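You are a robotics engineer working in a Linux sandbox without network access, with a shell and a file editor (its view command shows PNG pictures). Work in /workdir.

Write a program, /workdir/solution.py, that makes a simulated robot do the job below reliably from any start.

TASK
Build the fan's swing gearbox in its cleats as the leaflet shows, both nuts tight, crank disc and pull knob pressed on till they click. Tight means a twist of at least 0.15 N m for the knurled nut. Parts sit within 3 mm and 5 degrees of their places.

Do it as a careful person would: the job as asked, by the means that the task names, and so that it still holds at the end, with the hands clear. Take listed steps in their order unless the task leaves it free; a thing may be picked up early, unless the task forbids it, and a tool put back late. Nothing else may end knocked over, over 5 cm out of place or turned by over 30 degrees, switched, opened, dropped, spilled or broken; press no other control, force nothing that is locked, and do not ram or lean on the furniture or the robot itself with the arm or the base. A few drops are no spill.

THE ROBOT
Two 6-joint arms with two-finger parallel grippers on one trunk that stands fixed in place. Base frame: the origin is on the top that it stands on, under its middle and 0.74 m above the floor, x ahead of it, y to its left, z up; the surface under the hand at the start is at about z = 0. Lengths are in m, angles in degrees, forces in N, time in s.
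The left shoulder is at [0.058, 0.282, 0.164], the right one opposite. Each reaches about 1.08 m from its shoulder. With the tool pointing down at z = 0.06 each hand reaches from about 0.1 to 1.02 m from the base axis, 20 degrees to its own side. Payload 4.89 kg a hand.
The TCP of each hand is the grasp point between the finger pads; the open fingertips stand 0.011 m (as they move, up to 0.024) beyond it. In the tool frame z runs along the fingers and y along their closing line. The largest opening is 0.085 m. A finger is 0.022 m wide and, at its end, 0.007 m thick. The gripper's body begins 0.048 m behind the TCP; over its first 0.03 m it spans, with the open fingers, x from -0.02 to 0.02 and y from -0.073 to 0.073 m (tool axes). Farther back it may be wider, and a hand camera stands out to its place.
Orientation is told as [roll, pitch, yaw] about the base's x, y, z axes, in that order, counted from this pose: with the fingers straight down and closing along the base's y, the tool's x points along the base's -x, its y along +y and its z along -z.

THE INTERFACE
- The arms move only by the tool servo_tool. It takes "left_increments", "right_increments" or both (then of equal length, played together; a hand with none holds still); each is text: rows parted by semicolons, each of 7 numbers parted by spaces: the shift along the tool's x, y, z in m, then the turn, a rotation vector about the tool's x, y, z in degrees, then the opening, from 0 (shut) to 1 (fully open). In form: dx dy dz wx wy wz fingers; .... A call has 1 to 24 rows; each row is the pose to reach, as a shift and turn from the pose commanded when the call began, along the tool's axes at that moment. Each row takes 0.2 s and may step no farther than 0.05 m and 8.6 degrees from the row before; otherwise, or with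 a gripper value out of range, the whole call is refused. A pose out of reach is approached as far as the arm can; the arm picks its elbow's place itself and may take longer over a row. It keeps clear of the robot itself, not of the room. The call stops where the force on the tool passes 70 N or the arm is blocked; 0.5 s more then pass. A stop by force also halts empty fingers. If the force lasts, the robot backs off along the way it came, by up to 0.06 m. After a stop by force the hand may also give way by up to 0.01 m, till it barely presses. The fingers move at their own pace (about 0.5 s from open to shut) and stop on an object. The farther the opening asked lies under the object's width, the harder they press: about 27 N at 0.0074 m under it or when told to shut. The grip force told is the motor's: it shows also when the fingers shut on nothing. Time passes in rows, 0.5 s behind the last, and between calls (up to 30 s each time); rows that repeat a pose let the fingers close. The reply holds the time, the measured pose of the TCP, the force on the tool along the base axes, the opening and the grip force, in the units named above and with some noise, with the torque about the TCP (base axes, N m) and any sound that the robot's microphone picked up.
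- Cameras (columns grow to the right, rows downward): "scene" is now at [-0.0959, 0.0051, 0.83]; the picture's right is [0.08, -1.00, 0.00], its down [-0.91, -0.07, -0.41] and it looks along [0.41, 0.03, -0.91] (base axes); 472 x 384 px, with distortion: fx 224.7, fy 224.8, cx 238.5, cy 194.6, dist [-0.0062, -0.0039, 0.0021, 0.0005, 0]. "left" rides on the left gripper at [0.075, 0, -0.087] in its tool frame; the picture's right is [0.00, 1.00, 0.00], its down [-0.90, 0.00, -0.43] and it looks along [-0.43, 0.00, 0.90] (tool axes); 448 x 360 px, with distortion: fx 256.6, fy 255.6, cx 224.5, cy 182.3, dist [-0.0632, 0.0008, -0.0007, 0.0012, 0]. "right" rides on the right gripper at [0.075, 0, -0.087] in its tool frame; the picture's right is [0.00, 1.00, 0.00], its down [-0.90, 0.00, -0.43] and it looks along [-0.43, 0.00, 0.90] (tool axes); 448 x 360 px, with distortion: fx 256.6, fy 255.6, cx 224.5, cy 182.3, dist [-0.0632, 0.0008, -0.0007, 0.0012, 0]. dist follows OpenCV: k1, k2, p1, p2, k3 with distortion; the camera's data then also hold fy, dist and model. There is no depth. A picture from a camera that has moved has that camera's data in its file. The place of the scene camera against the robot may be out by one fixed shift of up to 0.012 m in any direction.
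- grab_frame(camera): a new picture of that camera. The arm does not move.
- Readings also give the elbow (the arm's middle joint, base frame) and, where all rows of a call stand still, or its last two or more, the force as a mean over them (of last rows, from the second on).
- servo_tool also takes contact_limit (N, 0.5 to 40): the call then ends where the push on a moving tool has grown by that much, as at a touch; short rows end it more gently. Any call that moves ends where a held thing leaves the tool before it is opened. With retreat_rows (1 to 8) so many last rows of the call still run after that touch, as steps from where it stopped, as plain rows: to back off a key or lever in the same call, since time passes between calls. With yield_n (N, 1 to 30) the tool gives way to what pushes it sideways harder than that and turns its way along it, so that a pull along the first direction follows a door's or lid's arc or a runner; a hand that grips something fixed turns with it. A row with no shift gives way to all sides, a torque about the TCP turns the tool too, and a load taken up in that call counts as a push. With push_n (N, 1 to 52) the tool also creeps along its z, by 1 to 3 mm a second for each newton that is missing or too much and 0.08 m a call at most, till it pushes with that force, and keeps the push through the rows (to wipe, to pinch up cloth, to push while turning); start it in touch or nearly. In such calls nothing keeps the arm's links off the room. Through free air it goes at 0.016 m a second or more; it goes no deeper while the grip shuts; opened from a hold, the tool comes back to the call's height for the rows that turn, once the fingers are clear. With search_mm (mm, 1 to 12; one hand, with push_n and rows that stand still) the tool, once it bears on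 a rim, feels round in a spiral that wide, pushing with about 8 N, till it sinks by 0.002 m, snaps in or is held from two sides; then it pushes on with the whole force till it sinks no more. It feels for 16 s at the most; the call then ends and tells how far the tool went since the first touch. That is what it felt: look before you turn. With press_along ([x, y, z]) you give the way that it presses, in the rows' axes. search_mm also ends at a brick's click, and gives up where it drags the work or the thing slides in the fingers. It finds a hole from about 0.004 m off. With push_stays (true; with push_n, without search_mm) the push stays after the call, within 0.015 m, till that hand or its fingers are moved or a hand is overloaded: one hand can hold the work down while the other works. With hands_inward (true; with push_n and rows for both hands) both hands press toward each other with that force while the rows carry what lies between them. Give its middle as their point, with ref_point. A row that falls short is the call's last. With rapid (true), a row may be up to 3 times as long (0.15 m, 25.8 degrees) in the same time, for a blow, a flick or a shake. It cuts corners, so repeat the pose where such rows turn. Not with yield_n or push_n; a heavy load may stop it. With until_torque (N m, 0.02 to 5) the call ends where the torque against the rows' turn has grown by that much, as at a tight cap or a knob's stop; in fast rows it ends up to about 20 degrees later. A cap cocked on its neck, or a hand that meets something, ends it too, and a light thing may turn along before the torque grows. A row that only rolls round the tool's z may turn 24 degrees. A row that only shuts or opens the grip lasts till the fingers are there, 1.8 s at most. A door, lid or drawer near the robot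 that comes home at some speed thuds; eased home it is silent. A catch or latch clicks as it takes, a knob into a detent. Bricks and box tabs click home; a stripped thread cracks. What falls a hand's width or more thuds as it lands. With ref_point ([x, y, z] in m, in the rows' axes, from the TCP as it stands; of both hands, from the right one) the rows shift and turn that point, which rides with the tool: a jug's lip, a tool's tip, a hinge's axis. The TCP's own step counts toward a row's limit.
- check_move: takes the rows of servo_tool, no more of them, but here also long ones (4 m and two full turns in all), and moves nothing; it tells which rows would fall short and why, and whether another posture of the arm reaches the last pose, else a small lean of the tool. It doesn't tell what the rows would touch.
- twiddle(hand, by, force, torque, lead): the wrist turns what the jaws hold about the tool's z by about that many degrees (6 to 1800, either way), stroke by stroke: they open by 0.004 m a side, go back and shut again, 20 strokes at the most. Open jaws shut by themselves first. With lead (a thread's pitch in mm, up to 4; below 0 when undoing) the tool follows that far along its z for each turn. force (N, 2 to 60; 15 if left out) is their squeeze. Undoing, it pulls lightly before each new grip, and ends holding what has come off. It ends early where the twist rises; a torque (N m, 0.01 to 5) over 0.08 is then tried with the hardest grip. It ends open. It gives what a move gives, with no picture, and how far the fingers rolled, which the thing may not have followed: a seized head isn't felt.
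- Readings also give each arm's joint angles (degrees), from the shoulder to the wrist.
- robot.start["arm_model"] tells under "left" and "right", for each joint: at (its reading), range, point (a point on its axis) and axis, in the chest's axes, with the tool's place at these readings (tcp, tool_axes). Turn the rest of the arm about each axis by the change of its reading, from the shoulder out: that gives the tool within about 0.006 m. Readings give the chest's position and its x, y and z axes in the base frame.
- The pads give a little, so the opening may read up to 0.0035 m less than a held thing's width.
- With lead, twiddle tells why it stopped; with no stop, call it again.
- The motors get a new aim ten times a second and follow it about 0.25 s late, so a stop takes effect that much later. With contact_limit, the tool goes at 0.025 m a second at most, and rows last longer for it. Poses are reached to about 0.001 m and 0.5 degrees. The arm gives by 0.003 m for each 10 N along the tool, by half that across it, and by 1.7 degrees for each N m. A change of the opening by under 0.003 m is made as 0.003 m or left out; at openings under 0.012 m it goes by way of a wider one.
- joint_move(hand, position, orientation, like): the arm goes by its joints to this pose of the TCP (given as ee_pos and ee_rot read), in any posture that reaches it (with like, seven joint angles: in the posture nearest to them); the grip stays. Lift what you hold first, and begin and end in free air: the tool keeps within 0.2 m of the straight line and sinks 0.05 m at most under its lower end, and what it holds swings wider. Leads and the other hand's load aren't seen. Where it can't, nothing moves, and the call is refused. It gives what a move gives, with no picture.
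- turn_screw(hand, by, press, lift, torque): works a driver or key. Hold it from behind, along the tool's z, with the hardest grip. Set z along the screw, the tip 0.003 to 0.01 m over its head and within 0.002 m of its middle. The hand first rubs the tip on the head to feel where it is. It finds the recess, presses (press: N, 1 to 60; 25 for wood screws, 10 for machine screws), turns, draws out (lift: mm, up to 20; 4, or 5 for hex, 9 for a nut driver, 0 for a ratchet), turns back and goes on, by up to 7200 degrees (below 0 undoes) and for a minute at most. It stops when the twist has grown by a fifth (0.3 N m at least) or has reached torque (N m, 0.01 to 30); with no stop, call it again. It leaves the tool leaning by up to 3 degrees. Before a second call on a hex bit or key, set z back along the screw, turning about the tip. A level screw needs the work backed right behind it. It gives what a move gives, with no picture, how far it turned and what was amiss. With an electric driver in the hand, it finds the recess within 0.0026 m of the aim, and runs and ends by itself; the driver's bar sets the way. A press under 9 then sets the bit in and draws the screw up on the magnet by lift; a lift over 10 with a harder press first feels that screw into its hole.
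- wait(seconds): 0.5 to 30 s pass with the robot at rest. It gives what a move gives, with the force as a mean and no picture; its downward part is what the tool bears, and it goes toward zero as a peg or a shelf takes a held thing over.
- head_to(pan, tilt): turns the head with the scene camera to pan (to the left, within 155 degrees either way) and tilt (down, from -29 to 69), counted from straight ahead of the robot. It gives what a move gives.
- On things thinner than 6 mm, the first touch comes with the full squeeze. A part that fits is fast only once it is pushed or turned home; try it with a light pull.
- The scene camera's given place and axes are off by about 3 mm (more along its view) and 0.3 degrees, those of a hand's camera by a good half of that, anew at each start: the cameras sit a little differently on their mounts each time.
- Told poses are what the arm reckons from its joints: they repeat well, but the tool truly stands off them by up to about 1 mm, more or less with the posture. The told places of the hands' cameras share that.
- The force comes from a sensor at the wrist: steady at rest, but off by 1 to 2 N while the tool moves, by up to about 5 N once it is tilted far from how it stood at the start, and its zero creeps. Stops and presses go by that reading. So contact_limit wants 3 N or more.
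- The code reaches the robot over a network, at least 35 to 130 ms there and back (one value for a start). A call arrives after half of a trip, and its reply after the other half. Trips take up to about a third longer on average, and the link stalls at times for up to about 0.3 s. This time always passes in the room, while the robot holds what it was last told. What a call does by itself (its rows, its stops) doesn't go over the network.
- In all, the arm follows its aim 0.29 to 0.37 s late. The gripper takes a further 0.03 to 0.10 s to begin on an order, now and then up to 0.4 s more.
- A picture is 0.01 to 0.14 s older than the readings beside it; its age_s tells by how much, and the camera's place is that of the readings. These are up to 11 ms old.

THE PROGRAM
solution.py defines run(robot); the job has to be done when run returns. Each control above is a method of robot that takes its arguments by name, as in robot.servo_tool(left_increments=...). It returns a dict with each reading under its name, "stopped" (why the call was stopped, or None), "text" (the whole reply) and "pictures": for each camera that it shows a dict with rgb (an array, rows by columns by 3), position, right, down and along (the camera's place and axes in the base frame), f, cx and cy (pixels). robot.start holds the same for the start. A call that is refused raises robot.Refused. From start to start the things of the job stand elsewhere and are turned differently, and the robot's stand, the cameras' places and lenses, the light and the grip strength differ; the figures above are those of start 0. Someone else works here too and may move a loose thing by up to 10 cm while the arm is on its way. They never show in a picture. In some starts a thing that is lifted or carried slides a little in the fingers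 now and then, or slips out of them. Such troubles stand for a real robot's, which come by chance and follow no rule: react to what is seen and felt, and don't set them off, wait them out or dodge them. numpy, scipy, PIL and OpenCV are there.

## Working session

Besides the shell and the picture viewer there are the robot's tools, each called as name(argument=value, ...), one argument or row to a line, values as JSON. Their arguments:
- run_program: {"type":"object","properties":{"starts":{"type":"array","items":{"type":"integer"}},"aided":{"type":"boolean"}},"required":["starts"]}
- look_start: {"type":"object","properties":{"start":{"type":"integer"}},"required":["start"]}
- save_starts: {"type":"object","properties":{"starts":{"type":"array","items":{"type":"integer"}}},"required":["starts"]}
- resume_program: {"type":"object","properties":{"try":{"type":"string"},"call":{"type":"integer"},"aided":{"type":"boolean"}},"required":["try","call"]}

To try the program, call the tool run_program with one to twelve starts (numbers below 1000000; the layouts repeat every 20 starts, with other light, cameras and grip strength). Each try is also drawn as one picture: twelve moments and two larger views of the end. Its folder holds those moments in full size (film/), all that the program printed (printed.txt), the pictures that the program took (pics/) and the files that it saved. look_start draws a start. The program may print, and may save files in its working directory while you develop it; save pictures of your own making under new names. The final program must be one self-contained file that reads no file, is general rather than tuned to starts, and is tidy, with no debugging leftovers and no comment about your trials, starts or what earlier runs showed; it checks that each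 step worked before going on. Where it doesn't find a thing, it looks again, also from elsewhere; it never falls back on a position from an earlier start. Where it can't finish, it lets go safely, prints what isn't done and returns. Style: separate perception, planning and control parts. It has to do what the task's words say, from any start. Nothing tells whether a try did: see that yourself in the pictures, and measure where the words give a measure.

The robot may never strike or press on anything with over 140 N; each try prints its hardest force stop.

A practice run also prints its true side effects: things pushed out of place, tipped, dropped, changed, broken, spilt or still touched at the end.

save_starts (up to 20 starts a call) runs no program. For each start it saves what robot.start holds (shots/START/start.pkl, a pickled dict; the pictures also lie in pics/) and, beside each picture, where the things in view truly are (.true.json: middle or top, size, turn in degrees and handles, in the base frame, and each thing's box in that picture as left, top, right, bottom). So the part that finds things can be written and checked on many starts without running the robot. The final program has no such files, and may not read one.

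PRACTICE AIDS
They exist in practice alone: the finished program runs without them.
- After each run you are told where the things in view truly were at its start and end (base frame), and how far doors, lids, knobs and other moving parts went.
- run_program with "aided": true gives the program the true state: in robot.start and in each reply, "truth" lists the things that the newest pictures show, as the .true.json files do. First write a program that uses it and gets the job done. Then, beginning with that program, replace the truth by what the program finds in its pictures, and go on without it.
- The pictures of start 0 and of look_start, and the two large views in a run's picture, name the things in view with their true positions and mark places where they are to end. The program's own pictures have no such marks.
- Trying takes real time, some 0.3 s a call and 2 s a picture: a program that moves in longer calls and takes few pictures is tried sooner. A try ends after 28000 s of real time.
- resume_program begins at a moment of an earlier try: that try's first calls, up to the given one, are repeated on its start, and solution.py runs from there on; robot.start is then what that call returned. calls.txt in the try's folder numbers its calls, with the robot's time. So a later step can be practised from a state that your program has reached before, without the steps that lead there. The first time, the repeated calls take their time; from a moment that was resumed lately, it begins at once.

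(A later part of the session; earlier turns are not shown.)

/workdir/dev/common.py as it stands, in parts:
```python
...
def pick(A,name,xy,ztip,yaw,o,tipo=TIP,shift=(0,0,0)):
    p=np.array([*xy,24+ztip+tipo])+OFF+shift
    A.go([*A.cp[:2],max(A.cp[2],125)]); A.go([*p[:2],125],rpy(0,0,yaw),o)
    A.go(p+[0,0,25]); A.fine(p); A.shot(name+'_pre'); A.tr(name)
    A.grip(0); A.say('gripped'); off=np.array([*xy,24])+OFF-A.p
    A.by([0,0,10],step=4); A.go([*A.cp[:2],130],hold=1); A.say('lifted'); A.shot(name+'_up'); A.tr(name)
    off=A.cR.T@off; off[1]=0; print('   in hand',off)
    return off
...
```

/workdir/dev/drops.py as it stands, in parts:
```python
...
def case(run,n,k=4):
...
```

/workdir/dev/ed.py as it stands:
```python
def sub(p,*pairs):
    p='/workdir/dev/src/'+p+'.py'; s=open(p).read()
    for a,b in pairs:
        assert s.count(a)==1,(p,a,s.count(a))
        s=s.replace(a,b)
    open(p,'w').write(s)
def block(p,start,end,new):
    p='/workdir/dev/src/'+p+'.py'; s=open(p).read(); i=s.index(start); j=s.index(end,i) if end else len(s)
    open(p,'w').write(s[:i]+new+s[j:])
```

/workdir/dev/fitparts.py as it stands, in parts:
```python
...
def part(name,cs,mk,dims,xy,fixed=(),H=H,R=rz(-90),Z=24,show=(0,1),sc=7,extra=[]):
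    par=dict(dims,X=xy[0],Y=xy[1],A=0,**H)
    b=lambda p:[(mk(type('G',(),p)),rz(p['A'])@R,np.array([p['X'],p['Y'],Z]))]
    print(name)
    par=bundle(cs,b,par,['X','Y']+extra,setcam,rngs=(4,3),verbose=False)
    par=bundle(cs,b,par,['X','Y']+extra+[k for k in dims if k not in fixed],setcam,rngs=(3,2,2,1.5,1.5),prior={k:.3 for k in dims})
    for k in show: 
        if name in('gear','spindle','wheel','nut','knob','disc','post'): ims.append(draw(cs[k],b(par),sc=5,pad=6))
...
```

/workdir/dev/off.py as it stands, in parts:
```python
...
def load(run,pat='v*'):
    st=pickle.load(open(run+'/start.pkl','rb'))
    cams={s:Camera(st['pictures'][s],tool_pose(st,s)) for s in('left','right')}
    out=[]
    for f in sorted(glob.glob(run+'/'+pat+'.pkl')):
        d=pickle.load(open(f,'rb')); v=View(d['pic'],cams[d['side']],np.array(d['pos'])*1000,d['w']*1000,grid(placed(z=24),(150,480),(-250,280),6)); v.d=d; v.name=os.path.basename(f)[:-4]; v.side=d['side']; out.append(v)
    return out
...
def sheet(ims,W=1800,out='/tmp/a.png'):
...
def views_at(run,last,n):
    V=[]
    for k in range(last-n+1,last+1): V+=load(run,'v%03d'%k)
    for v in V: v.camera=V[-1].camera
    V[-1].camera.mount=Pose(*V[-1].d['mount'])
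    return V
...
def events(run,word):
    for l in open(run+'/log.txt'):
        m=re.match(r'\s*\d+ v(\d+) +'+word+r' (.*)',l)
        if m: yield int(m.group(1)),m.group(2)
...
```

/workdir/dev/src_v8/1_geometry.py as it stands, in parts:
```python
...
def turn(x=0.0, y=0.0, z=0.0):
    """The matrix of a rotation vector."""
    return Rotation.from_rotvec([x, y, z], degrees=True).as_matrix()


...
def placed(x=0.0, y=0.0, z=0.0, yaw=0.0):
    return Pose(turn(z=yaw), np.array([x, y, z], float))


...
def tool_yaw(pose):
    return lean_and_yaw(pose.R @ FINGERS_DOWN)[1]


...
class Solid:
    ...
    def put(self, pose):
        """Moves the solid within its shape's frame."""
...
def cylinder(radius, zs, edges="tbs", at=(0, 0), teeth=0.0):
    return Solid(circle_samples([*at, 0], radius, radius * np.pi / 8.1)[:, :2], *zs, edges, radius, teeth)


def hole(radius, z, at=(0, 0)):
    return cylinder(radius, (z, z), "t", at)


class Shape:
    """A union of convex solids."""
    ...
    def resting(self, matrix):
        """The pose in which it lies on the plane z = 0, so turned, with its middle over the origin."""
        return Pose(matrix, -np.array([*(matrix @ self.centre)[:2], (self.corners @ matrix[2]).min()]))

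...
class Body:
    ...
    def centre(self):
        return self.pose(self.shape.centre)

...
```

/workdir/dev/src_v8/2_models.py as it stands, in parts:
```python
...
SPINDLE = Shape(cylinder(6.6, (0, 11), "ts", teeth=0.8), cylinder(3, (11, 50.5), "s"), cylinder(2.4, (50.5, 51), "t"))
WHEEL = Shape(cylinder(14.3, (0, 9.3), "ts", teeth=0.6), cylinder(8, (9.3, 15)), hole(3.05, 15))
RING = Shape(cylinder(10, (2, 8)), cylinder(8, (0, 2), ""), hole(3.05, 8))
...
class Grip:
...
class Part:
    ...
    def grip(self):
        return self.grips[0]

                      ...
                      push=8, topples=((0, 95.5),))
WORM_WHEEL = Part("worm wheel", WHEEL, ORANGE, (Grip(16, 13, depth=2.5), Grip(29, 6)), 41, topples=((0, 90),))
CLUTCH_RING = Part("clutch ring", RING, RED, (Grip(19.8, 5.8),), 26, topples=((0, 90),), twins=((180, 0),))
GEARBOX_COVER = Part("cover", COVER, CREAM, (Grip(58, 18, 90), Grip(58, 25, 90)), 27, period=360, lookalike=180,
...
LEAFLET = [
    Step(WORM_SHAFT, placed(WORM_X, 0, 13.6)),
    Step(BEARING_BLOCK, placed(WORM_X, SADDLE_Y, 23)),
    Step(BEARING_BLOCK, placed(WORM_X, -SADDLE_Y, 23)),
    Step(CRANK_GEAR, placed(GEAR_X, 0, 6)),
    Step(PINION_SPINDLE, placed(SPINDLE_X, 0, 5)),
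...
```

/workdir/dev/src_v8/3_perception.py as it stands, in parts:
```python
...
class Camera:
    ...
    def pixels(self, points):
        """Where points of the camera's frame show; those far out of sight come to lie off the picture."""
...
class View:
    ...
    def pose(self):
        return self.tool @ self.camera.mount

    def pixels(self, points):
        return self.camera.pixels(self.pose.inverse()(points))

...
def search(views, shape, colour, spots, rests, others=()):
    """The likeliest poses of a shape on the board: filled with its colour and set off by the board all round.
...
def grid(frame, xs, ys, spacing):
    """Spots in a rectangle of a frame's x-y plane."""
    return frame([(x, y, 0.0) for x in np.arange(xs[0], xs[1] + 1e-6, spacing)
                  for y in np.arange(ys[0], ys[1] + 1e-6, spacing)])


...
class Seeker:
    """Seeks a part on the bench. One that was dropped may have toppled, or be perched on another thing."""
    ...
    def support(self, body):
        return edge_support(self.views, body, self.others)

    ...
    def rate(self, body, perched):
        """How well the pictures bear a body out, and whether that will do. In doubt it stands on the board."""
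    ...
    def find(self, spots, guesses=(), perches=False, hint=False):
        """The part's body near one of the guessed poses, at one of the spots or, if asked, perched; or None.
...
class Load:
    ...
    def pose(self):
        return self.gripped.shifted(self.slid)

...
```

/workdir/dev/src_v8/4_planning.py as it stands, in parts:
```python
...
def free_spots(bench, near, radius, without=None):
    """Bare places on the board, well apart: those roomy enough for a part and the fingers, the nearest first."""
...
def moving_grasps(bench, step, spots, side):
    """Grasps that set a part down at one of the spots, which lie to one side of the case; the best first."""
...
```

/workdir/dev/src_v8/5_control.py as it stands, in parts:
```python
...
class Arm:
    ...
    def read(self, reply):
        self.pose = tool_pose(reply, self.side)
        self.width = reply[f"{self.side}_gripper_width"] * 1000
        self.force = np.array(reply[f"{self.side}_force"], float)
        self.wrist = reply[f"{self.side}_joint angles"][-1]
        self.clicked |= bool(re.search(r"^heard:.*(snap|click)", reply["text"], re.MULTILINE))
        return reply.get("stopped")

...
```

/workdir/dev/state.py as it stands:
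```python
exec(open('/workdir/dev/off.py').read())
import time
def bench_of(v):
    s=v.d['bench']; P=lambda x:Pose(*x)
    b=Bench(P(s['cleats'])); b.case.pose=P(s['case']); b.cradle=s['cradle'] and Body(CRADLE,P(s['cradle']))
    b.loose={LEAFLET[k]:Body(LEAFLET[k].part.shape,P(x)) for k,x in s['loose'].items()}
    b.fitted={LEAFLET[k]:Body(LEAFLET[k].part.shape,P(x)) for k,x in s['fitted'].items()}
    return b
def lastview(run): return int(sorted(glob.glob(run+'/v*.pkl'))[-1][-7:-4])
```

```bash
cd /workdir; cat dev/odd.py; sed -n '/built pinion/,$p' runs/031_start29/log.txt | cut -c1-230 | head -70
```

```text
import sys,re,numpy as np
# prints only the unusual lines of logs
for run in sys.argv[1:]:
    print('==',run); nd=0
    for l in open(run+'/log.txt'):
        l=l.rstrip(); v=[float(x) for m in re.findall(r'\[([-\d. e]+)\]',l) for x in m.split()]
        e=re.search(r' e(\d\.\d\d)',l); e=float(e.group(1)) if e else 1
        if 'load d' in l: odd=max(map(abs,v[:3]))>1.0 or max(map(abs,v[3:6]))>3 or e<0.45
        elif ' slid ' in l:
            m=re.search(r'slid (\S+) (\S+) m(\S+)',l); odd=m.group(1)!='True' or abs(float(m.group(2)))>0.7 or not float(m.group(3))>0.35
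            t=re.search(r'TRUE.* z(\d+)',l); odd|=bool(t) and abs(float(t.group(1))-v[2])>2
        elif 'misfit knurled' in l and 'None' not in l and np.hypot(*v[:2])<1.3 and 4<v[2]<6 and e>.5: odd=False
        elif 'misfit' in l: odd='None' in l or np.linalg.norm(v[:3])>1.3 or e<0.48 or float(re.search(r'([\d.]+)deg',l).group(1))>3.3
        elif 'confirm' in l: odd='None' in l or e<0.48 or float(re.search(r' c([\d.]+)',l).group(1))<0.42 or float(re.search(r' b([\d.]+)',l).group(1))<0.6
        elif 'descend' in l: nd+=1; odd='True' in l or nd>1 or v[-1]>9
        elif 'take' in l: nd=0; odd='take True' not in l
        elif 'discover' in l: odd=int(l[6:9] if l[5]=='v' else 99)>19
        elif 'calib' in l: odd=False
        elif '>>' in l: odd=not re.search(r"\['fingers rolled: (9\d\d|10\d\d).0'\]|\['heard: snap'\]|\d\.0', 'stopped: the twist at the wrist rose to the torque asked",l)
        elif 'built' in l or not l: odd=False
        else: odd=True
        if odd: print(l[:200])
 375 v069 built pinion spindle call 294
 384 v072 confirm worm wheel 3 [218.  219.6  24.6] yaw 0.0 tilt 0.0 e0.77 c0.77 b0.85
 403 v074   load d [-0.5  0.   0. ] [ 0. -0. -0.] e0.69 est [217.8 220.   24.8] yaw 0.0 tilt 0.1 
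 406 v074 take True worm wheel yaw 90 -> 90 lean 0 -> 0 hold [-3.5  0.  34.6] grip 16/13 sp 12 cost 5.3 w 15.9 call 319
 406 v075   slid True 0.00 m0.90 est [217.8 220.   51.5] yaw 0.0 tilt 0.1 
 410 v075    >> servo_tool 322 ['stopped in row 15 (left hand): the held thing left the tool; the commanded pose is now the measured one']
 410 v075 lower False call 322
 413 v075 put_aside None call 325
 423 v078 misfit worm wheel None case [0.2 0.1] 0.1 
 435 v082 misfit worm wheel None case [0.3 0.2] 0.0 
 446 v086   perched worm wheel [222.7  58.5  41. ] tilt 4 yaw -29 e0.43 m1.58 merit 2.00 0 True 
 446 v086 discover {'wheel5': [222, 59, 90]} gone []
 467 v089   perched worm wheel [219.4  57.1  43.2] tilt 42 yaw -141 e0.44 m1.59 merit 2.01 0 True 
 467 v089 confirm worm wheel 3 [221.2  59.4  38.8] yaw 90.8 tilt 90.0 e0.55 c0.89 b0.46
 500 v091   load d [-0.  0.  0.] [-0.  0.  0.] e0.48 est [221.7  59.4  38.8] yaw 90.2 tilt 90.0 
 503 v091 take True worm wheel yaw -89 -> -90 lean 0 -> 0 hold [ 1.  -0.  19.4] grip 29/6 sp 12 cost 6.0 w 28.9 call 386
 516 v091 rearrange None call 393
 526 v094   perched worm wheel [331.4  35.3  33.9] tilt 156 yaw -85 e0.88 m2.03 merit 2.44 1 False 
 526 v094 confirm worm wheel 3 [326.9  36.9  38.8] yaw 14.1 tilt 90.0 e0.62 c0.87 b0.49
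 550 v096   load d [-0.  0. -0.] [-0.  0.  0.] e0.21 est [326.8  37.1  39.1] yaw 14.1 tilt 90.0 
 553 v096 take True worm wheel yaw 14 -> 90 lean 0 -> 0 hold [ 6.   0.  19.4] grip 29/6 sp 12 cost 0.7 w 28.9 call 421
 567 v096 rearrange None call 428
 577 v099   perched worm wheel [328.2  35.8  35.5] tilt 167 yaw 79 e0.85 m2.03 merit 2.45 1 False 
 577 v099 confirm worm wheel 3 [326.2  37.8  38.8] yaw -3.0 tilt 90.0 e0.64 c0.83 b0.48
 602 v101   load d [ 0. -0.  0.] [-0. -0. -0.] e0.24 est [326.3  38.2  38.7] yaw -3.0 tilt 90.0 
 605 v101 take True worm wheel yaw -3 -> 90 lean 0 -> 0 hold [ 6.   0.  19.4] grip 29/6 sp 12 cost 0.5 w 28.9 call 453
 608 v101    >> servo_tool 455 ['stopped in row 13 (left hand): the held thing left the tool; the commanded pose is now the measured one']
 608 v101 set_down False call 455
 612 v101 put_aside None call 458
 612 v101 rearrange None call 458
 621 v104 misfit worm wheel None case [0.3 0.1] 0.1 
 633 v108 misfit worm wheel None case [0.3 0.1] 0.0 
 644 v112   perched worm wheel [ 290.9 -131.8   71.8] tilt 82 yaw 178 e0.32 m1.32 merit 0.00 0 True 
 644 v112 discover {'wheel5': [328, 37, 90]} gone []
 661 v115   perched worm wheel [329.8  39.   35.9] tilt 157 yaw -7 e0.85 m2.02 merit 2.43 1 False 
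 661 v115 confirm worm wheel 3 [326.8  38.3  38.8] yaw 34.9 tilt 90.0 e0.61 c0.87 b0.51
 686 v117   load d [ 0. -0.  0.] [ 0. -0. -0.] e0.18 est [326.9  38.2  38.7] yaw 34.9 tilt 90.0 
 689 v117 take True worm wheel yaw 35 -> 90 lean 0 -> 0 hold [ 6.   0.  19.4] grip 29/6 sp 12 cost 0.9 w 28.9 call 519
 702 v117 rearrange None call 526
 712 v120   perched worm wheel [328.   37.   37.7] tilt 168 yaw -22 e0.82 m2.02 merit 2.44 1 False 
 712 v120 confirm worm wheel 3 [327.1  37.8  38.8] yaw -1.4 tilt 90.0 e0.64 c0.85 b0.49
 738 v122   load d [-0. -0.  0.] [ 0. -0. -0.] e0.32 est [327.1  37.8  38.6] yaw -1.3 tilt 89.9 
 741 v122 take True worm wheel yaw -1 -> 90 lean 0 -> 0 hold [ 6.   0.  19.4] grip 29/6 sp 12 cost 0.5 w 28.9 call 551
 755 v122 rearrange None call 558
 765 v125   perched worm wheel [328.   38.2  37.8] tilt 167 yaw 108 e0.82 m2.03 merit 2.44 1 False 
 765 v125 confirm worm wheel 3 [326.8  38.4  38.8] yaw 0.2 tilt 90.0 e0.63 c0.84 b0.47
 791 v127   load d [-0.  0.  0.] [ 0. -0. -0.] e0.38 est [326.9  38.5  38.6] yaw 0.2 tilt 90.0 
 794 v127 take True worm wheel yaw 0 -> 90 lean 0 -> 0 hold [ 6.   0.  19.4] grip 29/6 sp 12 cost 0.5 w 28.9 call 583
 808 v127 rearrange None call 590
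 818 v130   perched worm wheel [328.   37.7  37.9] tilt 174 yaw 117 e0.83 m2.04 merit 2.46 1 False 
 818 v130 confirm worm wheel 3 [327.4  39.2  38.8] yaw -12.7 tilt 90.0 e0.62 c0.84 b0.49
 844 v132   load d [ 0.  0. -0.] [-0.  0. -0.] e0.12 est [327.4  39.3  38.7] yaw -12.7 tilt 90.0 
 847 v132 take True worm wheel yaw -13 -> 90 lean 0 -> 0 hold [ 6.  -0.  19.4] grip 29/6 sp 12 cost 0.6 w 28.9 call 615
 861 v132 rearrange None call 622
 871 v135   perched worm wheel [330.3  36.4  35.7] tilt 160 yaw -123 e0.86 m2.04 merit 2.45 1 False 
 871 v135 confirm worm wheel 3 [328.5  38.   38.8] yaw 30.5 tilt 90.0 e0.61 c0.88 b0.51
 899 v137   load d [-0. -0. -0.] [ 0.  0. -0.] e0.15 est [328.5  38.   38.7] yaw 30.6 tilt 90.0 
 902 v137 take True worm wheel yaw 31 -> 90 lean 0 -> 0 hold [ 6.   0.  19.4] grip 29/6 sp 12 cost 0.8 w 28.9 call 647
 915 v137 rearrange None call 654
 925 v140   perched worm wheel [330.8  38.   35.9] tilt 154 yaw 4 e0.85 m2.03 merit 2.44 1 False 
 925 v140 confirm worm wheel 3 [327.1  37.3  38.8] yaw 1.2 tilt 90.0 e0.62 c0.84 b0.47
 954 v142   load d [ 0. -0. -0.] [-0.  0.  0.] e0.33 est [327.   37.4  38.7] yaw 1.1 tilt 90.0 
 957 v142 take True worm wheel yaw 1 -> 90 lean 0 -> 0 hold [ 6.   0.  19.4] grip 29/6 sp 12 cost 0.5 w 28.9 call 679
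 971 v142 rearrange None call 686
 975 v142 worm shaft, bearing block, bearing block, large crank gear, pinion spindle, Stopped: the worm wheel would not go on.
Not done: worm wheel, clutch ring, cover, knurled nut, knurled nut, crank disc, pull knob.
```

```bash
cd /workdir; for s in 20 21 22 23 24 25 26 27 28 30 31; do echo "== $s"; python dev/odd.py runs/031_start$s | cut -c1-170 | grep -v "^==\|^runs" | head -24; done
```

```text
== 20
 875 v117 rearrange None call 794
== 21
 264 v044 rearrange None call 210
 474 v079 rearrange None call 646
== 22
 237 v046   slid True 1.25 m0.70 est [221.9  47.7  62.8] yaw 89.6 tilt 0.3
 444 v083 take False clutch ring yaw -90 -> -90 lean 0 -> 0 hold [ 3.5  0.  25.8] grip 19.8/5.8 sp 12 cost 5.9 w 31.5 call 375
 444 v083 put_aside None call 375
 453 v086 confirm clutch ring 3 None
 453 v086 discover {'ring6': [195, 228]} gone []
1058 v139   descend True foot [17.8  0.6 48.3] F [-0.1  0.3  1.2]
1064 v140   descend True foot [17.6  0.6 48.3] F [ 0.2 -0.2  0.7]
1072 v141   descend True foot [17.5  1.5 48.8] F [-0.7 -0.1  0.8]
1079 v142   descend False foot [17.8 -0.1 42.7] F [0.2 0.4 2.5]
1097 v145 misfit crank disc [0.3 0.3 0. ] 1.5deg e0.45 c0.61 case [-0.6 -0.6] -0.4
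== 23
 149 v026   slid True 0.00 m0.32 est [192.4  45.7  55. ] yaw 89.9 tilt 0.3
 414 v074 rearrange None call 578
 922 v123 rearrange None call 1437
== 24
 312 v056   descend True foot [18.6  0.4 19.9] F [-0.1  0.5  0.9]
 323 v057   descend False foot [17.9 -0.2  6.1] F [-0.7  1.2  3.1]
 851 v118 rearrange None call 821
1141 v141 misfit crank disc [ 0.2 -0.5  0. ] 2.7deg e0.43 c0.59 case [0.3 0.9] 0.2
== 25
 204 v036   slid True 1.25 m0.79 est [210.3  46.7  63.3] yaw 89.8 tilt 0.1
 442 v074 rearrange None call 611
 584 v101   slid True 5.00 m0.91 est [194.   14.8  68.5] yaw -90.0 tilt 0.3
 584 v101 lower False call 729
 596 v101 put_aside None call 736
 679 v117    >> servo_tool 807 ['stopped in row 7 (right hand): the held thing left the tool; the commanded pose is now the measured one']
 679 v117 lower False call 807
 683 v117 put_aside None call 810
 693 v120 misfit knurled nut None case [0.3 0. ] 0.1
 705 v124 misfit knurled nut None case [0.6 0.3] -0.2
 716 v128   perched knurled nut [194.4  -0.8  77.7] tilt 101 yaw -70 e0.52 m1.52 merit 0.00 0 True
 716 v128 discover {'nut8': [212, -189]} gone []
 741 v131   perched knurled nut [ 212.9 -189.3   30.3] tilt 3 yaw 53 e0.84 m2.20 merit 2.58 1 False
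1049 v145 rearrange None call 1210
1075 v150    >> servo_tool 1232 ['stopped in row 4 (right hand): the held thing left the tool; the commanded pose is now the measured one']
1075 v150 take False knurled nut yaw 0 -> -0 lean 0 -> 0 hold [ 0.   0.  27.8] grip 22.7/8 sp 12 cost 0.8 w 13.2 call 1232
1079 v150 put_aside None call 1235
1089 v153 misfit knurled nut None case [-0.1 -0.1] 0.1
1101 v157 misfit knurled nut None case [-0.1 -0.1] 0.0
1112 v161   perched knurled nut [224.3   4.7  39.2] tilt 69 yaw -10 e0.23 m1.20 merit 1.46 0 True
1112 v161 discover {'nut9': [280, -66]} gone []
1140 v164   perched knurled nut [280.5 -66.   30.8] tilt 6 yaw 13 e0.80 m2.10 merit 2.46 1 False
== 26
 254 v043 take False bearing block yaw 0 -> -0 lean 0 -> 0 hold [ 0.   0.  26.8] grip 22.7/7 sp 12 cost 3.5 w 34.8 call 198
 254 v043 put_aside None call 198
 264 v046 confirm bearing block 3 None
 264 v046 discover {'block2': [240, 99]} gone []
 307 v051 rearrange None call 239
 941 v129 rearrange None call 865
 970 v135    >> servo_tool 891 ['stopped in row 5 (right hand): the held thing left the tool; the commanded pose is now the measured one']
 970 v135 lower False call 891
 973 v135 put_aside None call 894
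 983 v138 misfit knurled nut None case [0.6 0.3] 0.2
 995 v142 misfit knurled nut None case [0.7 0.2] 0.1
1006 v146   perched knurled nut [275.7 -41.3  40. ] tilt 74 yaw 27 e0.63 m1.60 merit 1.84 1 True
1006 v146 discover {'nut9': [322, -110]} gone []
1035 v149   perched knurled nut [ 321.9 -109.7   30. ] tilt 2 yaw -47 e0.87 m2.20 merit 2.59 1 False
1070 v151    >> servo_tool 951 ['stopped in row 1 (right hand): the held thing left the tool; the commanded pose is now the measured one']
1070 v151 take False knurled nut yaw 0 -> 0 lean 0 -> 0 hold [ 0.   0.  27.8] grip 22.7/8 sp 12 cost 0.8 w 13.7 call 951
1074 v151 put_aside None call 954
1084 v154 misfit knurled nut None case [0.8 0.3] 0.2
1096 v158 misfit knurled nut None case [0.6 0.2] 0.2
1107 v162   perched knurled nut [274.1 -53.9  37.4] tilt 63 yaw 59 e0.48 m1.43 merit 1.65 1 True
1107 v162 discover {'nut9': [322, -111]} gone []
1136 v165   perched knurled nut [ 321.8 -110.9   30.4] tilt 1 yaw -25 e0.86 m2.19 merit 2.59 1 False
== 27
 538 v105    >> servo_tool 461 ['stopped in row 10 (right hand): the held thing left the tool; the commanded pose is now the measured one']
 538 v105 lower False call 461
 541 v105 put_aside None call 464
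 551 v108 misfit knurled nut None case [ 0.4 -0.4] 0.1
 562 v112 misfit knurled nut None case [ 0.4 -0.3] -0.0
 572 v116   perched knurled nut [ 206.2 -276.9   45.5] tilt 72 yaw 46 e0.30 m1.21 merit 1.52 0 True
 572 v116 discover {'nut8': [253, -178]} gone []
 598 v119   perched knurled nut [ 254.  -178.4   30.3] tilt 9 yaw -30 e0.72 m2.06 merit 2.46 1 False
 888 v134 rearrange None call 867
1168 v157 misfit crank disc [-0.1 -0.1  0. ] 2.4deg e0.45 c0.66 case [ 0.3 -0. ] 0.6
1202 v164   descend True foot [-11.    0.6  53.8] F [-0.5 -0.1 -0.6]
1209 v165   descend False foot [-10.1   0.4  47.5] F [-0.5  0.   2.5]
== 28
 345 v065    >> servo_tool 273 ['stopped in row 8 (left hand): the held thing left the tool; the commanded pose is now the measured one']
 345 v065 lower False call 273
 348 v065 put_aside None call 276
 357 v068 misfit pinion spindle None case [0.2 0. ] 0.0
 369 v072 misfit pinion spindle None case [ 0.1 -0. ] -0.1
 380 v076   perched pinion spindle [260.    4.6  53.1] tilt 35 yaw 80 e0.39 m1.33 merit 1.60 0 True
 380 v076 discover {'spindle4': [308, 117]} gone []
 402 v079   perched pinion spindle [307.1 116.7  47.9] tilt 0 yaw -9 e0.72 m1.60 merit 1.95 1 False
 523 v101   load d [-0.5 -0.  -0. ] [-0.1  0.   0. ] e0.44 est [286.8 219.4  24.5] yaw 0.0 tilt 0.1
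 907 v134    >> servo_tool 840 ['stopped in row 2 (right hand): the held thing left the tool; the commanded pose is now the measured one']
 907 v134 take False knurled nut yaw -0 -> -0 lean 15 -> 15 hold [-2.1  0.  27.6] grip 22.7/8 sp 12 cost 1.5 w 11.9 call 840
 911 v134 put_aside None call 843
 911 v134 rearrange None call 843
 921 v137 misfit knurled nut None case [-1.2 -0.8] 0.1
 933 v141 misfit knurled nut None case [-1.2 -0.8] 0.0
 945 v145   perched knurled nut [175.9 137.2  37. ] tilt 144 yaw 108 e0.00 m1.00 merit 0.00 0 False
 945 v145 discover {'nut9': [207, -281]} gone []
 970 v148   perched knurled nut [ 207.3 -281.3   30. ] tilt 1 yaw 12 e0.85 m2.18 merit 2.60 1 False
1036 v150 rearrange None call 1127
1078 v158   descend False foot [-54.2   0.3  46.3] F [-0.6 -0.5  0.3]
== 30
 884 v117 rearrange None call 821
== 31
 911 v117 rearrange None call 805
```

```bash
cd /workdir; grep -B4 -A3 "take False" runs/031_start22/log.txt runs/031_start26/log.txt | cut -c1-220 | head -30; cat > /tmp/t2.py <<'E'
exec(open('/workdir/dev/state.py').read())
ims=[]
for n in (89,94,115):
    V=views_at('runs/031_start29',n,3)
    c=np.array([222,58,35.]) if n==89 else np.array([328,38,32.])
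    for v in V:
        u=v.pixels(c).astype(int); rgb=v.d['pic']['rgb']
        crop=rgb[max(u[1]-45,0):u[1]+45,max(u[0]-45,0):u[0]+45]
        ims.append(cv2.resize(crop[::-1,::-1,::-1].copy(),None,fx=5,fy=5,interpolation=cv2.INTER_CUBIC))
sheet(ims,1400)
E
python /tmp/t2.py
```

```text
runs/031_start22/log.txt- 403 v076   descend False foot [-10.5  -0.1  14.8] F [0.  0.3 3.4]
runs/031_start22/log.txt- 416 v079 misfit worm wheel [-0.3  0.3  0. ] 0.5deg e0.69 c0.73 case [ 0.  -0.1] -0.0 
runs/031_start22/log.txt- 416 v079 built worm wheel call 352
runs/031_start22/log.txt- 424 v082 confirm clutch ring 3 [286.4 270.   23.6] yaw 0.0 tilt 0.0 e0.84 c0.83 b0.99
runs/031_start22/log.txt: 444 v083 take False clutch ring yaw -90 -> -90 lean 0 -> 0 hold [ 3.5  0.  25.8] grip 19.8/5.8 sp 12 cost 5.9 w 31.5 call 375
runs/031_start22/log.txt- 444 v083 put_aside None call 375
runs/031_start22/log.txt- 453 v086 confirm clutch ring 3 None
runs/031_start22/log.txt- 453 v086 discover {'ring6': [195, 228]} gone []
--
runs/031_start26/log.txt- 210 v036   descend False foot [-31.5  19.7  23. ] F [-1.   1.3  5.4]
runs/031_start26/log.txt- 224 v039 misfit bearing block [-0.1  0.1  0.7] 0.6deg e0.73 c0.78 case [-0.1  0.2] -0.0 
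runs/031_start26/log.txt- 224 v039 built bearing block call 172
runs/031_start26/log.txt- 232 v042 confirm bearing block 3 [207.3 150.1  23.9] yaw 90.4 tilt 0.0 e0.81 c0.73 b0.95
runs/031_start26/log.txt: 254 v043 take False bearing block yaw 0 -> -0 lean 0 -> 0 hold [ 0.   0.  26.8] grip 22.7/7 sp 12 cost 3.5 w 34.8 call 198
runs/031_start26/log.txt- 254 v043 put_aside None call 198
runs/031_start26/log.txt- 264 v046 confirm bearing block 3 None
runs/031_start26/log.txt- 264 v046 discover {'block2': [240, 99]} gone []
--
runs/031_start26/log.txt-1035 v149   perched knurled nut [ 321.9 -109.7   30. ] tilt 2 yaw -47 e0.87 m2.20 merit 2.59 1 False 
runs/031_start26/log.txt-1035 v149 confirm knurled nut 3 [ 321.6 -109.8   24.1] yaw 0.0 tilt 0.0 e0.85 c0.79 b0.97
runs/031_start26/log.txt-1068 v151   load d [-0.3 -0.   0. ] [ 0. -0.  0.] e0.79 est [ 321.8 -109.9   24.2] yaw 0.1 tilt 0.1 
runs/031_start26/log.txt-1070 v151    >> servo_tool 951 ['stopped in row 1 (right hand): the held thing left the tool; the commanded pose is now the measured one']
runs/031_start26/log.txt:1070 v151 take False knurled nut yaw 0 -> 0 lean 0 -> 0 hold [ 0.   0.  27.8] grip 22.7/8 sp 12 cost 0.8 w 13.7 call 951
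runs/031_start26/log.txt-1074 v151 put_aside None call 954
runs/031_start26/log.txt-1084 v154 misfit knurled nut None case [0.8 0.3] 0.2 
runs/031_start26/log.txt-1096 v158 misfit knurled nut None case [0.6 0.2] 0.2 
```

View /tmp/a.png

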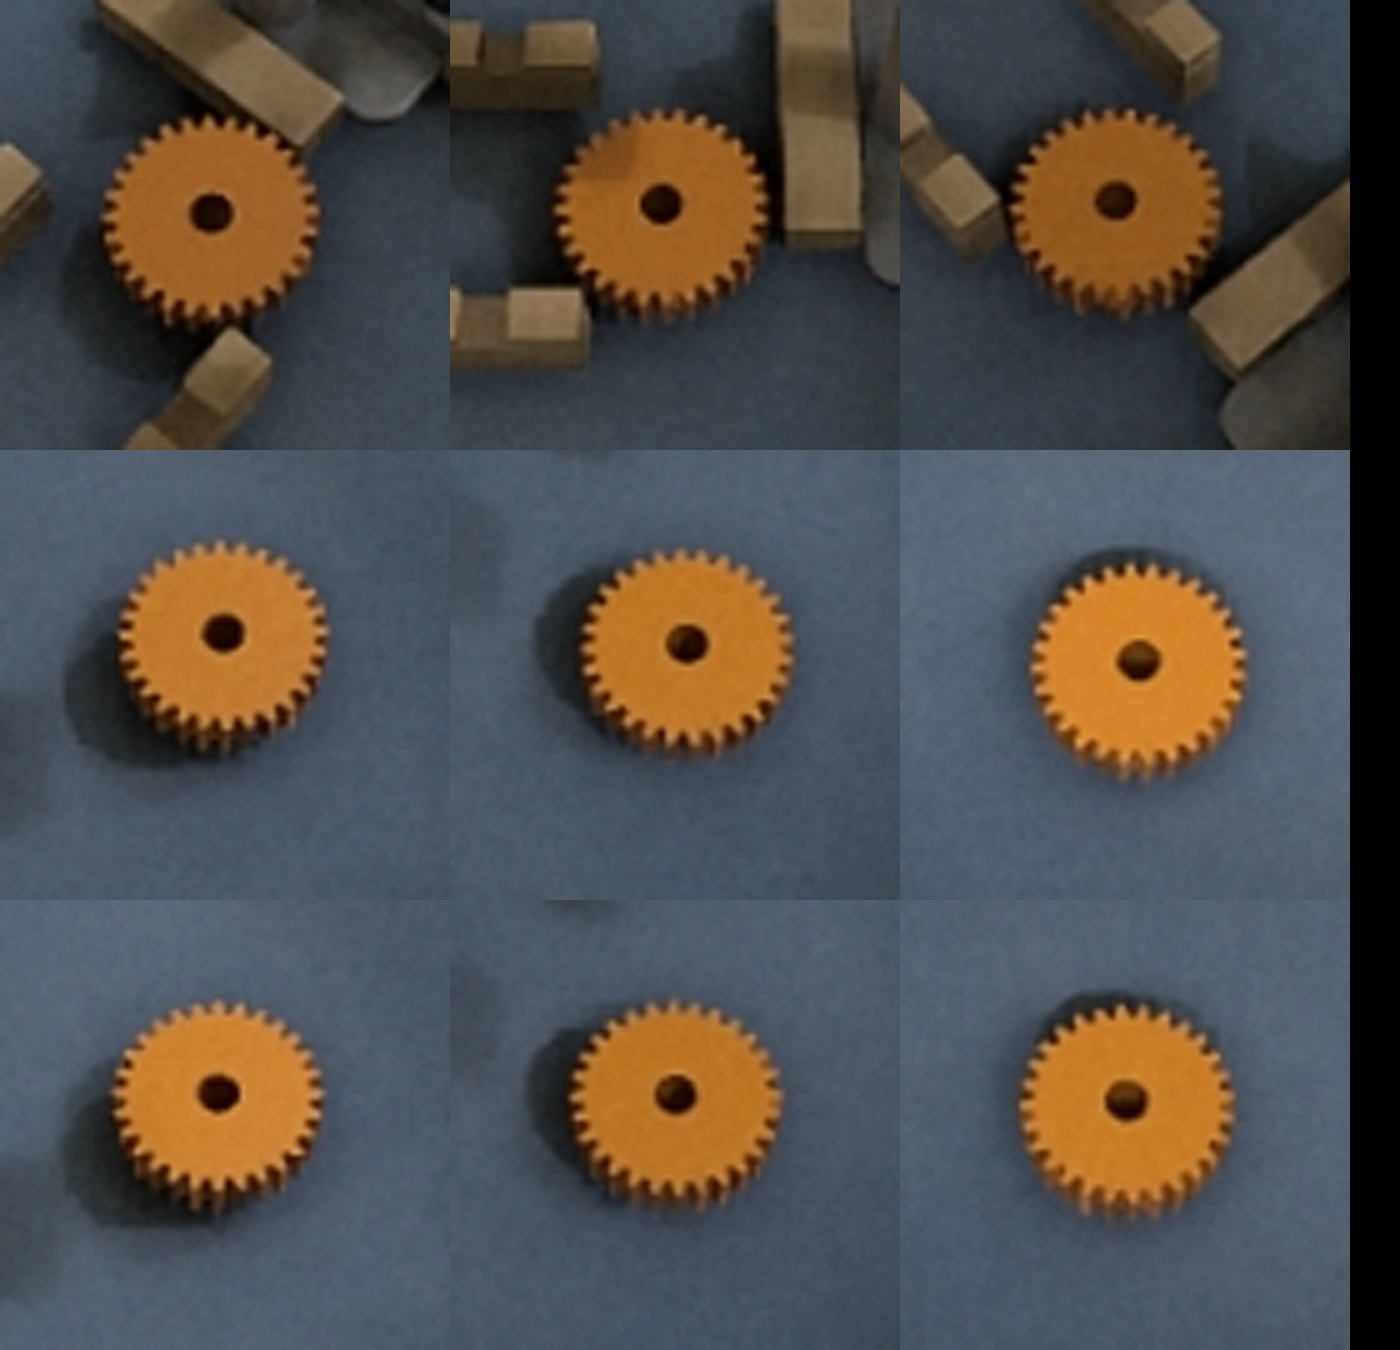

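```bash
cd /workdir; python - <<'E'
exec(open('dev/ed.py').read())
sub('2_models',
("""WHEEL = Shape(cylinder(14.3, (0, 9.3), "ts", teeth=0.6), cylinder(8, (9.3, 15)), hole(3.05, 15))""",
 """WHEEL = Shape(cylinder(14.3, (0, 9.3), "ts", teeth=0.6), cylinder(8, (9.3, 15)), hole(3.05, 15),
              hole(3.05, 0), cylinder(14.3, (0.3, 0.3), "t", teeth=0.6))"""),
("""Grip(29, 6)), 41, topples=((0, 90),))""","""Grip(29, 6)), 41,
                  topples=((0, 90), (0, 180)))"""))
E
cat > dev/righting.py <<'E'
exec(open('/workdir/dev/state.py').read())
import multiprocessing as mp
v=load('/workdir/runs/031_start29','v094')[0]
def job(a):
    k,side,yaw=a; b=bench_of(v); st=LEAFLET[k]; b.loose={}
    body=b.loose[st]=Body(st.part.shape,placed(327,38,b.level)@st.part.shape.resting(turn(z=yaw)@turn(*side)))
    spots=free_spots(b,b.case.pose.p+[90,70,0],body.shape.radius,without=body); spots=[s for s in spots if s[1]>b.case.pose.p[1]][:3]
    t=time.process_time(); out=[]; n=0
    for g in moving_grasps(b,st,spots,1):
        asis=abs(g.goal.tilt-body.pose.tilt)<5
        if asis: break
        n+=1
        if len(out)<2: out.append('%.0f/%.0f->%.0f/%.0f g%g c%.1f'%(tool_yaw(g.pick),180-g.pick.tilt,tool_yaw(g.put),180-g.put.tilt,g.grip.height,g.cost))
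        if n>400: break
    return '%-17s %-12s %4d n=%3d %s %.0fs'%(st.part.name,side,yaw,n,out,time.process_time()-t)
ks=[int(x) for x in sys.argv[1:]] or (1,3,4,5,6,7,8,10,11)
with mp.Pool(2) as p:
    for r in p.imap(job,[(k,s,y) for k in ks for s in LEAFLET[k].part.topples for y in ((0,90) if s[1]<180 else (0,))]): print(r,flush=True)
E
OMP_NUM_THREADS=1 python dev/righting.py
```

```text
bearing block     (90, 0)         0 n= 29 ['90/20->0/70 g7 c5.8', '90/20->-0/70 g7 c5.8'] 2s
bearing block     (90, 0)        90 n= 31 ['-0/60->0/30 g7 c11.0', '-0/60->-0/30 g7 c11.0'] 1s
bearing block     (0, 90)         0 n=401 ['-0/60->-90/30 g7 c6.8', '-0/50->-90/40 g7 c5.7'] 4s
bearing block     (0, 90)        90 n=401 ['90/50->135/40 g7 c6.7', '-90/40->-45/50 g7 c5.5'] 7s
large crank gear  (0, 116.5)      0 n=  0 [] 2s
large crank gear  (0, 116.5)     90 n=122 ['-90/40->-90/76 g22 c5.0', '-90/40->-90/76 g22 c5.0'] 4s
pinion spindle    (0, 95.5)       0 n= 51 ['-0/60->-0/36 g24 c9.9', '-0/60->0/36 g24 c9.9'] 2s
pinion spindle    (0, 95.5)      90 n= 81 ['-90/40->-90/56 g24 c8.6', '-90/40->-90/56 g24 c8.6'] 4s
worm wheel        (0, 90)         0 n= 92 ['-0/60->-0/30 g6 c6.5', '-0/60->-0/30 g6 c6.5'] 2s
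worm wheel        (0, 90)        90 n=215 ['90/50->135/40 g6 c6.5', '90/60->90/30 g6 c8.5'] 3s
worm wheel        (0, 180)        0 n=401 ['-0/60->0/30 g6 c7.9', '-0/60->-0/30 g6 c7.9'] 4s
clutch ring       (0, 90)         0 n= 68 ['-0/60->-0/30 g5.8 c7.2', '-0/60->-0/30 g5.8 c7.2'] 1s
clutch ring       (0, 90)        90 n=152 ['90/50->135/40 g5.8 c7.0', '90/50->90/40 g5.8 c7.0'] 2s
cover             (90, 0)         0 n=  0 [] 0s
cover             (90, 0)        90 n=  0 [] 0s
knurled nut       (0, 38.5)       0 n=401 ['-0/30->-0/9 g8 c3.0', '-0/20->-0/19 g8 c2.0'] 5s
knurled nut       (0, 38.5)      90 n=401 ['-90/30->-90/9 g8 c4.0', '90/30->90/9 g8 c4.0'] 6s
knurled nut       (0, 90)         0 n=311 ['-0/60->-0/30 g8 c6.5', '-0/60->-0/30 g8 c6.5'] 4s
knurled nut       (0, 90)        90 n=401 ['90/50->135/40 g8 c6.3', '90/50->90/40 g10.5 c6.8'] 5s
knurled nut       (0, 180)        0 n=401 ['-0/50->0/40 g8 c9.3', '-0/50->0/40 g8 c9.3'] 5s
crank disc        (0, -50.5)      0 n=401 ['0/30->-90/20 g11 c3.0', '0/30->-90/20 g11 c3.0'] 3s
crank disc        (0, -50.5)     90 n=401 ['90/20->-90/30 g11 c3.0', '90/20->-90/30 g11 c3.0'] 3s
crank disc        (0, -161.7)     0 n=194 ['0/20->-45/70 g11 c2.6', '0/30->-45/60 g11 c4.5'] 2s
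crank disc        (0, -161.7)    90 n=168 ['90/20->-45/70 g11 c3.6', '90/20->-0/70 g11 c3.6'] 2s
pull knob         (0, 81.5)       0 n=401 ['-0/40->-0/42 g24 c4.5', '-0/40->0/42 g24 c4.5'] 5s
pull knob         (0, 81.5)      90 n=401 ['-90/30->-90/52 g24 c4.1', '-90/30->-90/52 g24 c4.1'] 6s
pull knob         (0, 180)        0 n=401 ['-0/60->0/30 g10 c7.0', '-0/60->-0/30 g10 c7.0'] 8s
```

```bash
cd /workdir; cat > /tmp/t4.py <<'E'
exec(open('/workdir/dev/state.py').read())
from dataclasses import replace
shapes={'old':Shape(cylinder(14.3,(0,9.3),"ts",teeth=0.6),cylinder(8,(9.3,15)),hole(3.05,15)),
 'hole':Shape(cylinder(14.3,(0,9.3),"ts",teeth=0.6),cylinder(8,(9.3,15)),hole(3.05,15),hole(3.05,0)),
 'tbs':Shape(cylinder(14.3,(0,9.3),"tbs",teeth=0.6),cylinder(8,(9.3,15)),hole(3.05,15),hole(3.05,0))}
for run in sorted(glob.glob('/workdir/runs/031_start2[0-9]')):
    for n,txt in events(run,'confirm'):
        if not txt.startswith('worm wheel'): continue
        V=views_at(run,n,3); b=bench_of(V[-1]); old=b.loose.pop(LEAFLET[5],None)
        c=np.array([float(x) for x in re.search(r'\[(.*?)\]',txt).group(1).split()])
        line='%s %3d '%(run[-2:],n)
        for name,sh in shapes.items():
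            S=Seeker(V,replace(WORM_WHEEL,shape=sh),b,run.endswith('29') and n>80)
            body=S.find(grid(placed(*c[:2],b.level),(-24,24),(-24,24),2))
            line+='| %s %s %3d e%.2f m%.2f'%(name,body.centre.round(1),body.pose.tilt,S.support(body),S.rate(body,False)[0]) if body else '| none'
        print(line,flush=True)
        if n>115: break
E
OMP_NUM_THREADS=1 python /tmp/t4.py
```

```text
20  72 | old [217.  219.8  31.5]   0 e0.61 m1.10| hole [217.  219.8  31.5]   0 e0.61 m1.10| tbs [217.  219.8  31.5]   0 e0.63 m1.12
21  77 | old [216.3 319.2  30.9]   0 e0.80 m1.28| hole [216.3 319.2  30.9]   0 e0.80 m1.28| tbs [216.3 319.2  30.9]   0 e0.79 m1.27
21  82 | old [328.2 144.6  30.9]   0 e0.77 m1.26| hole [328.2 144.6  30.9]   0 e0.77 m1.26| tbs [328.2 144.6  30.9]   0 e0.77 m1.26
22  72 | old [216.5 270.   31.1]   0 e0.65 m1.15| hole [216.5 270.   31.1]   0 e0.65 m1.15| tbs [216.5 270.   31.1]   0 e0.67 m1.16
23  72 | old [168.1 270.1  31.9]   0 e0.66 m1.15| hole [168.1 270.1  31.9]   0 e0.66 m1.15| tbs [168.  270.1  31.9]   0 e0.67 m1.16
23  77 | old [278.6  93.2  31.9]   0 e0.70 m1.20| hole [278.6  93.2  31.9]   0 e0.70 m1.20| tbs [278.6  93.2  31.9]   0 e0.72 m1.21
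24  73 | old [216.5 219.6  31.3]   0 e0.77 m1.26| hole [216.5 219.6  31.3]   0 e0.77 m1.26| tbs [216.5 219.6  31.3]   0 e0.77 m1.26
25  72 | old [166.8 269.8  31.5]   0 e0.74 m1.22| hole [166.8 269.8  31.5]   0 e0.74 m1.22| tbs [166.9 269.8  31.5]   0 e0.74 m1.22
25  77 | old [277.2  93.9  31.5]   0 e0.79 m1.29| hole [277.2  93.9  31.5]   0 e0.79 m1.29| tbs [277.2  93.9  31.5]   0 e0.79 m1.29
26  84 | old [217.4 220.   31.4]   0 e0.72 m1.21| hole [217.4 220.   31.4]   0 e0.72 m1.21| tbs [217.4 219.9  31.4]   0 e0.73 m1.21
27  72 | old [216.9 220.   31.8]   0 e0.67 m1.17| hole [216.9 220.   31.8]   0 e0.67 m1.17| tbs [216.9 220.   31.8]   0 e0.69 m1.19
28  89 | old [217.  219.9  32. ]   0 e0.70 m1.19| hole [217.  219.9  32. ]   0 e0.70 m1.19| tbs [217.  219.9  32. ]   0 e0.71 m1.20
29  72 | old [218.  219.6  32.1]   0 e0.78 m1.27| hole [218.  219.6  32.1]   0 e0.78 m1.27| tbs [218.  219.6  32.1]   0 e0.78 m1.27
29  89 | old [224.6  59.5  32. ] 180 e0.74 m2.30| hole [222.8  59.3  32. ] 179 e0.80 m2.36| tbs [222.9  59.3  32. ] 180 e0.76 m2.34
29  94 | old [328.8  36.8  32. ] 180 e0.81 m2.47| hole [329.3  35.4  32. ] 179 e0.80 m2.48| tbs [329.5  35.2  32. ] 180 e0.76 m2.43
29  99 | old [329.3  36.4  32. ] 180 e0.78 m2.43| hole [328.9  37.2  32. ] 179 e0.82 m2.47| tbs [329.  37.  32.] 180 e0.78 m2.44
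29 115 | old [329.2  37.   32. ] 180 e0.81 m2.46| hole [328.9  37.6  32. ] 179 e0.82 m2.47| tbs [329.1  37.5  32. ] 180 e0.79 m2.46
29 120 | old [329.2  38.2  32. ] 180 e0.79 m2.44| hole [329.6  37.   32. ] 180 e0.79 m2.46| tbs [329.7  36.8  32. ] 179 e0.75 m2.42
```

```bash
cd /workdir; python - <<'E'
exec(open('dev/ed.py').read())
sub('2_models',
("""hole(3.05, 15),
              hole(3.05, 0), cylinder(14.3, (0.3, 0.3), "t", teeth=0.6))""","""hole(3.05, 0), hole(3.05, 15))"""))
E
grep -n -A4 twiddle runs/031_start20/calls.txt | cut -c1-200 | head -40; ls runs/031_start20 | grep -v "^v"
```

```text
483:483 670.5 s twiddle
484-484 671.7 s servo_tool
485-485 675.4 s servo_tool
486-486 676.5 s servo_tool
487:487 738.1 s twiddle
488-488 739.7 s servo_tool
489-489 743.4 s servo_tool
490-490 744.5 s servo_tool
491-491 745.7 s servo_tool
--
494:494 783.2 s twiddle
495-495 784.8 s servo_tool
496-496 787.5 s servo_tool
497-497 788.4 s servo_tool
498-498 790.0 s servo_tool
--
843:843 995.8 s twiddle
844-844 996.9 s servo_tool
845-845 1000.5 s servo_tool
846-846 1001.6 s servo_tool
847-847 1002.7 s servo_tool
848:848 1063.9 s twiddle
849-849 1065.5 s servo_tool
850-850 1069.0 s servo_tool
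851-851 1070.1 s servo_tool
852-852 1071.3 s servo_tool
--
854:854 1107.9 s twiddle
855-855 1109.5 s servo_tool
856-856 1112.2 s servo_tool
857-857 1113.3 s servo_tool
858-858 1114.9 s servo_tool
calls.txt
film
film.png
log.txt
pics
printed.txt
solution.py
start.pkl
```

```bash
cd /workdir; cat dev/inject_drops.py; echo ------; cat dev/inject_case.py; echo -----; cat dev/brief.py
```

```text
# ---- development only: drops parts on purpose
_F={(0.53, 0.303): 11, (0.565, 0.329): 14, (0.528, 0.325): 15, (0.499, 0.257): 17, (0.583, 0.404): 5, (0.591, 0.277): 4, (0.659, 0.38): 9, (0.507, 0.458): 3, (0.624, 0.282): 10, (0.502, 0.25): 12, (0.411, 0.522): 1, (0.576, 0.404): 2, (0.6, 0.298): 18, (0.561, 0.267): 13, (0.665, 0.366): 7, (0.512, 0.229): 19, (0.507, 0.239): 6, (0.51, 0.233): 16, (0.533, 0.291): 8}
_done=set(); _rng=np.random.default_rng()
_lower=Builder.lower
def _inj(s,st,goal):
    k=_F.get(tuple(round(float(x),3) for x in _R.start['left_ee_pos'][:2]),0); i=LEAFLET.index(st)
    if i not in _done and (i%3==k%3 or (i==0 and k%2)):
        _done.add(i); a=s.arm; here=a.aim; there=goal@s.held.pose.inverse()
        z=s.floor-(here@s.held.pose).p[2]+here.p[2]; d=(there.p-here.p)*[1,1,0]; far=_rng.uniform(10,min(90,np.linalg.norm(d))); u=unit(d)
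        top=here.at_height(z); a.move(top); w=a.width
        poses=[top.shifted(u*x) for x in np.arange(1,5)*max(far/2,1)]; rows=a.rows(poses); key=list(rows)[0]; R=rows[key].split(';')
        R=[R[0]]+[r.rsplit(' ',1)[0]+' %.3f'%min(1,(w+12)/85) for r in R[1:]]
        a.read(a.robot.servo_tool(**{key:';'.join(R)})); a.aim=a.pose; a.opening=min(85,w+12)
        _say('INJECTED',st.part.name,'%.0f'%far)
    return _lower(s,st,goal)
Builder.lower=_inj
------

# ---- development only: drops parts over the case on purpose
_F={(0.53, 0.303): 11, (0.565, 0.329): 14, (0.528, 0.325): 15, (0.499, 0.257): 17, (0.583, 0.404): 5, (0.591, 0.277): 4, (0.659, 0.38): 9, (0.507, 0.458): 3, (0.624, 0.282): 10, (0.502, 0.25): 12, (0.411, 0.522): 1, (0.576, 0.404): 2, (0.6, 0.298): 18, (0.561, 0.267): 13, (0.665, 0.366): 7, (0.512, 0.229): 19, (0.507, 0.239): 6, (0.51, 0.233): 16, (0.533, 0.291): 8}
_K0={2:0,3:1,5:2,6:3,7:4,8:5,9:6,10:7,11:8,12:9,14:10,15:11}
_done=set(); _rng=np.random.default_rng()
_lower=Builder.lower
def _inj(s,st,goal):
    k=_F.get(tuple(round(float(x),3) for x in _R.start['left_ee_pos'][:2]),0); i=LEAFLET.index(st)
    if i not in _done and i>=_K0.get(k,0):
        _done.add(i); a=s.arm; way=s.route(goal.shifted((st.part.lead+11)*UP)@s.held.pose.inverse())
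        a.move(way[0]); w=a.width; D=gap(way[0].p,way[-2].p); left=_rng.uniform(3,65); 
        end=way[-2].shifted([*_rng.normal(0,1.5,2),0]); u=unit(end.p-way[0].p)
        mid=Pose(end.R,end.p-u*min(D-5,max(0,left-22)))
        poses=between(way[0],mid,35); n=len(poses); poses+=[end,end,end] if left>22 else [end]*3
        if left<=22: n-= left>11
        rows=a.rows(poses); key=list(rows)[0]; R=rows[key].split(';')
        R=R[:n]+[r.rsplit(' ',1)[0]+' %.3f'%min(1,(w+10)/85) for r in R[n:]]
        try: a.read(a.robot.servo_tool(**{key:';'.join(R)})); a.aim=a.pose; a.opening=min(85,w+10)
        except a.robot.Refused as e: _say('refused',e)
        _say('INJECTED',st.part.name,'%.0f of %.0f'%(left,D))
    return _lower(s,st,goal)
Builder.lower=_inj
-----
import sys,re
# one line per drop: how many takes it needed and the outcome
for run in sys.argv[1:]:
    out=[]; cur=None
    for l in open(run+'/log.txt'):
        m=re.search(r'v(\d+) INJECTED (\D+) ',l)
        if m or 'left the tool' in l:
            if cur is None: cur=[(m.group(2).split()[-1] if m else 'SLIP')+'@'+re.search(r'v(\d+)',l).group(1),'']
            else: cur[1]+='!'
        elif cur and ' take ' in l: cur[1]+='T' if 'take True' in l else 'f'
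        elif cur and (' built ' in l or 'Stopped' in l): out.append('%s:%s %s'%(*cur,'ok' if ' built ' in l else 'STOP')); cur=None
    print(run[5:],' | '.join(out))
```

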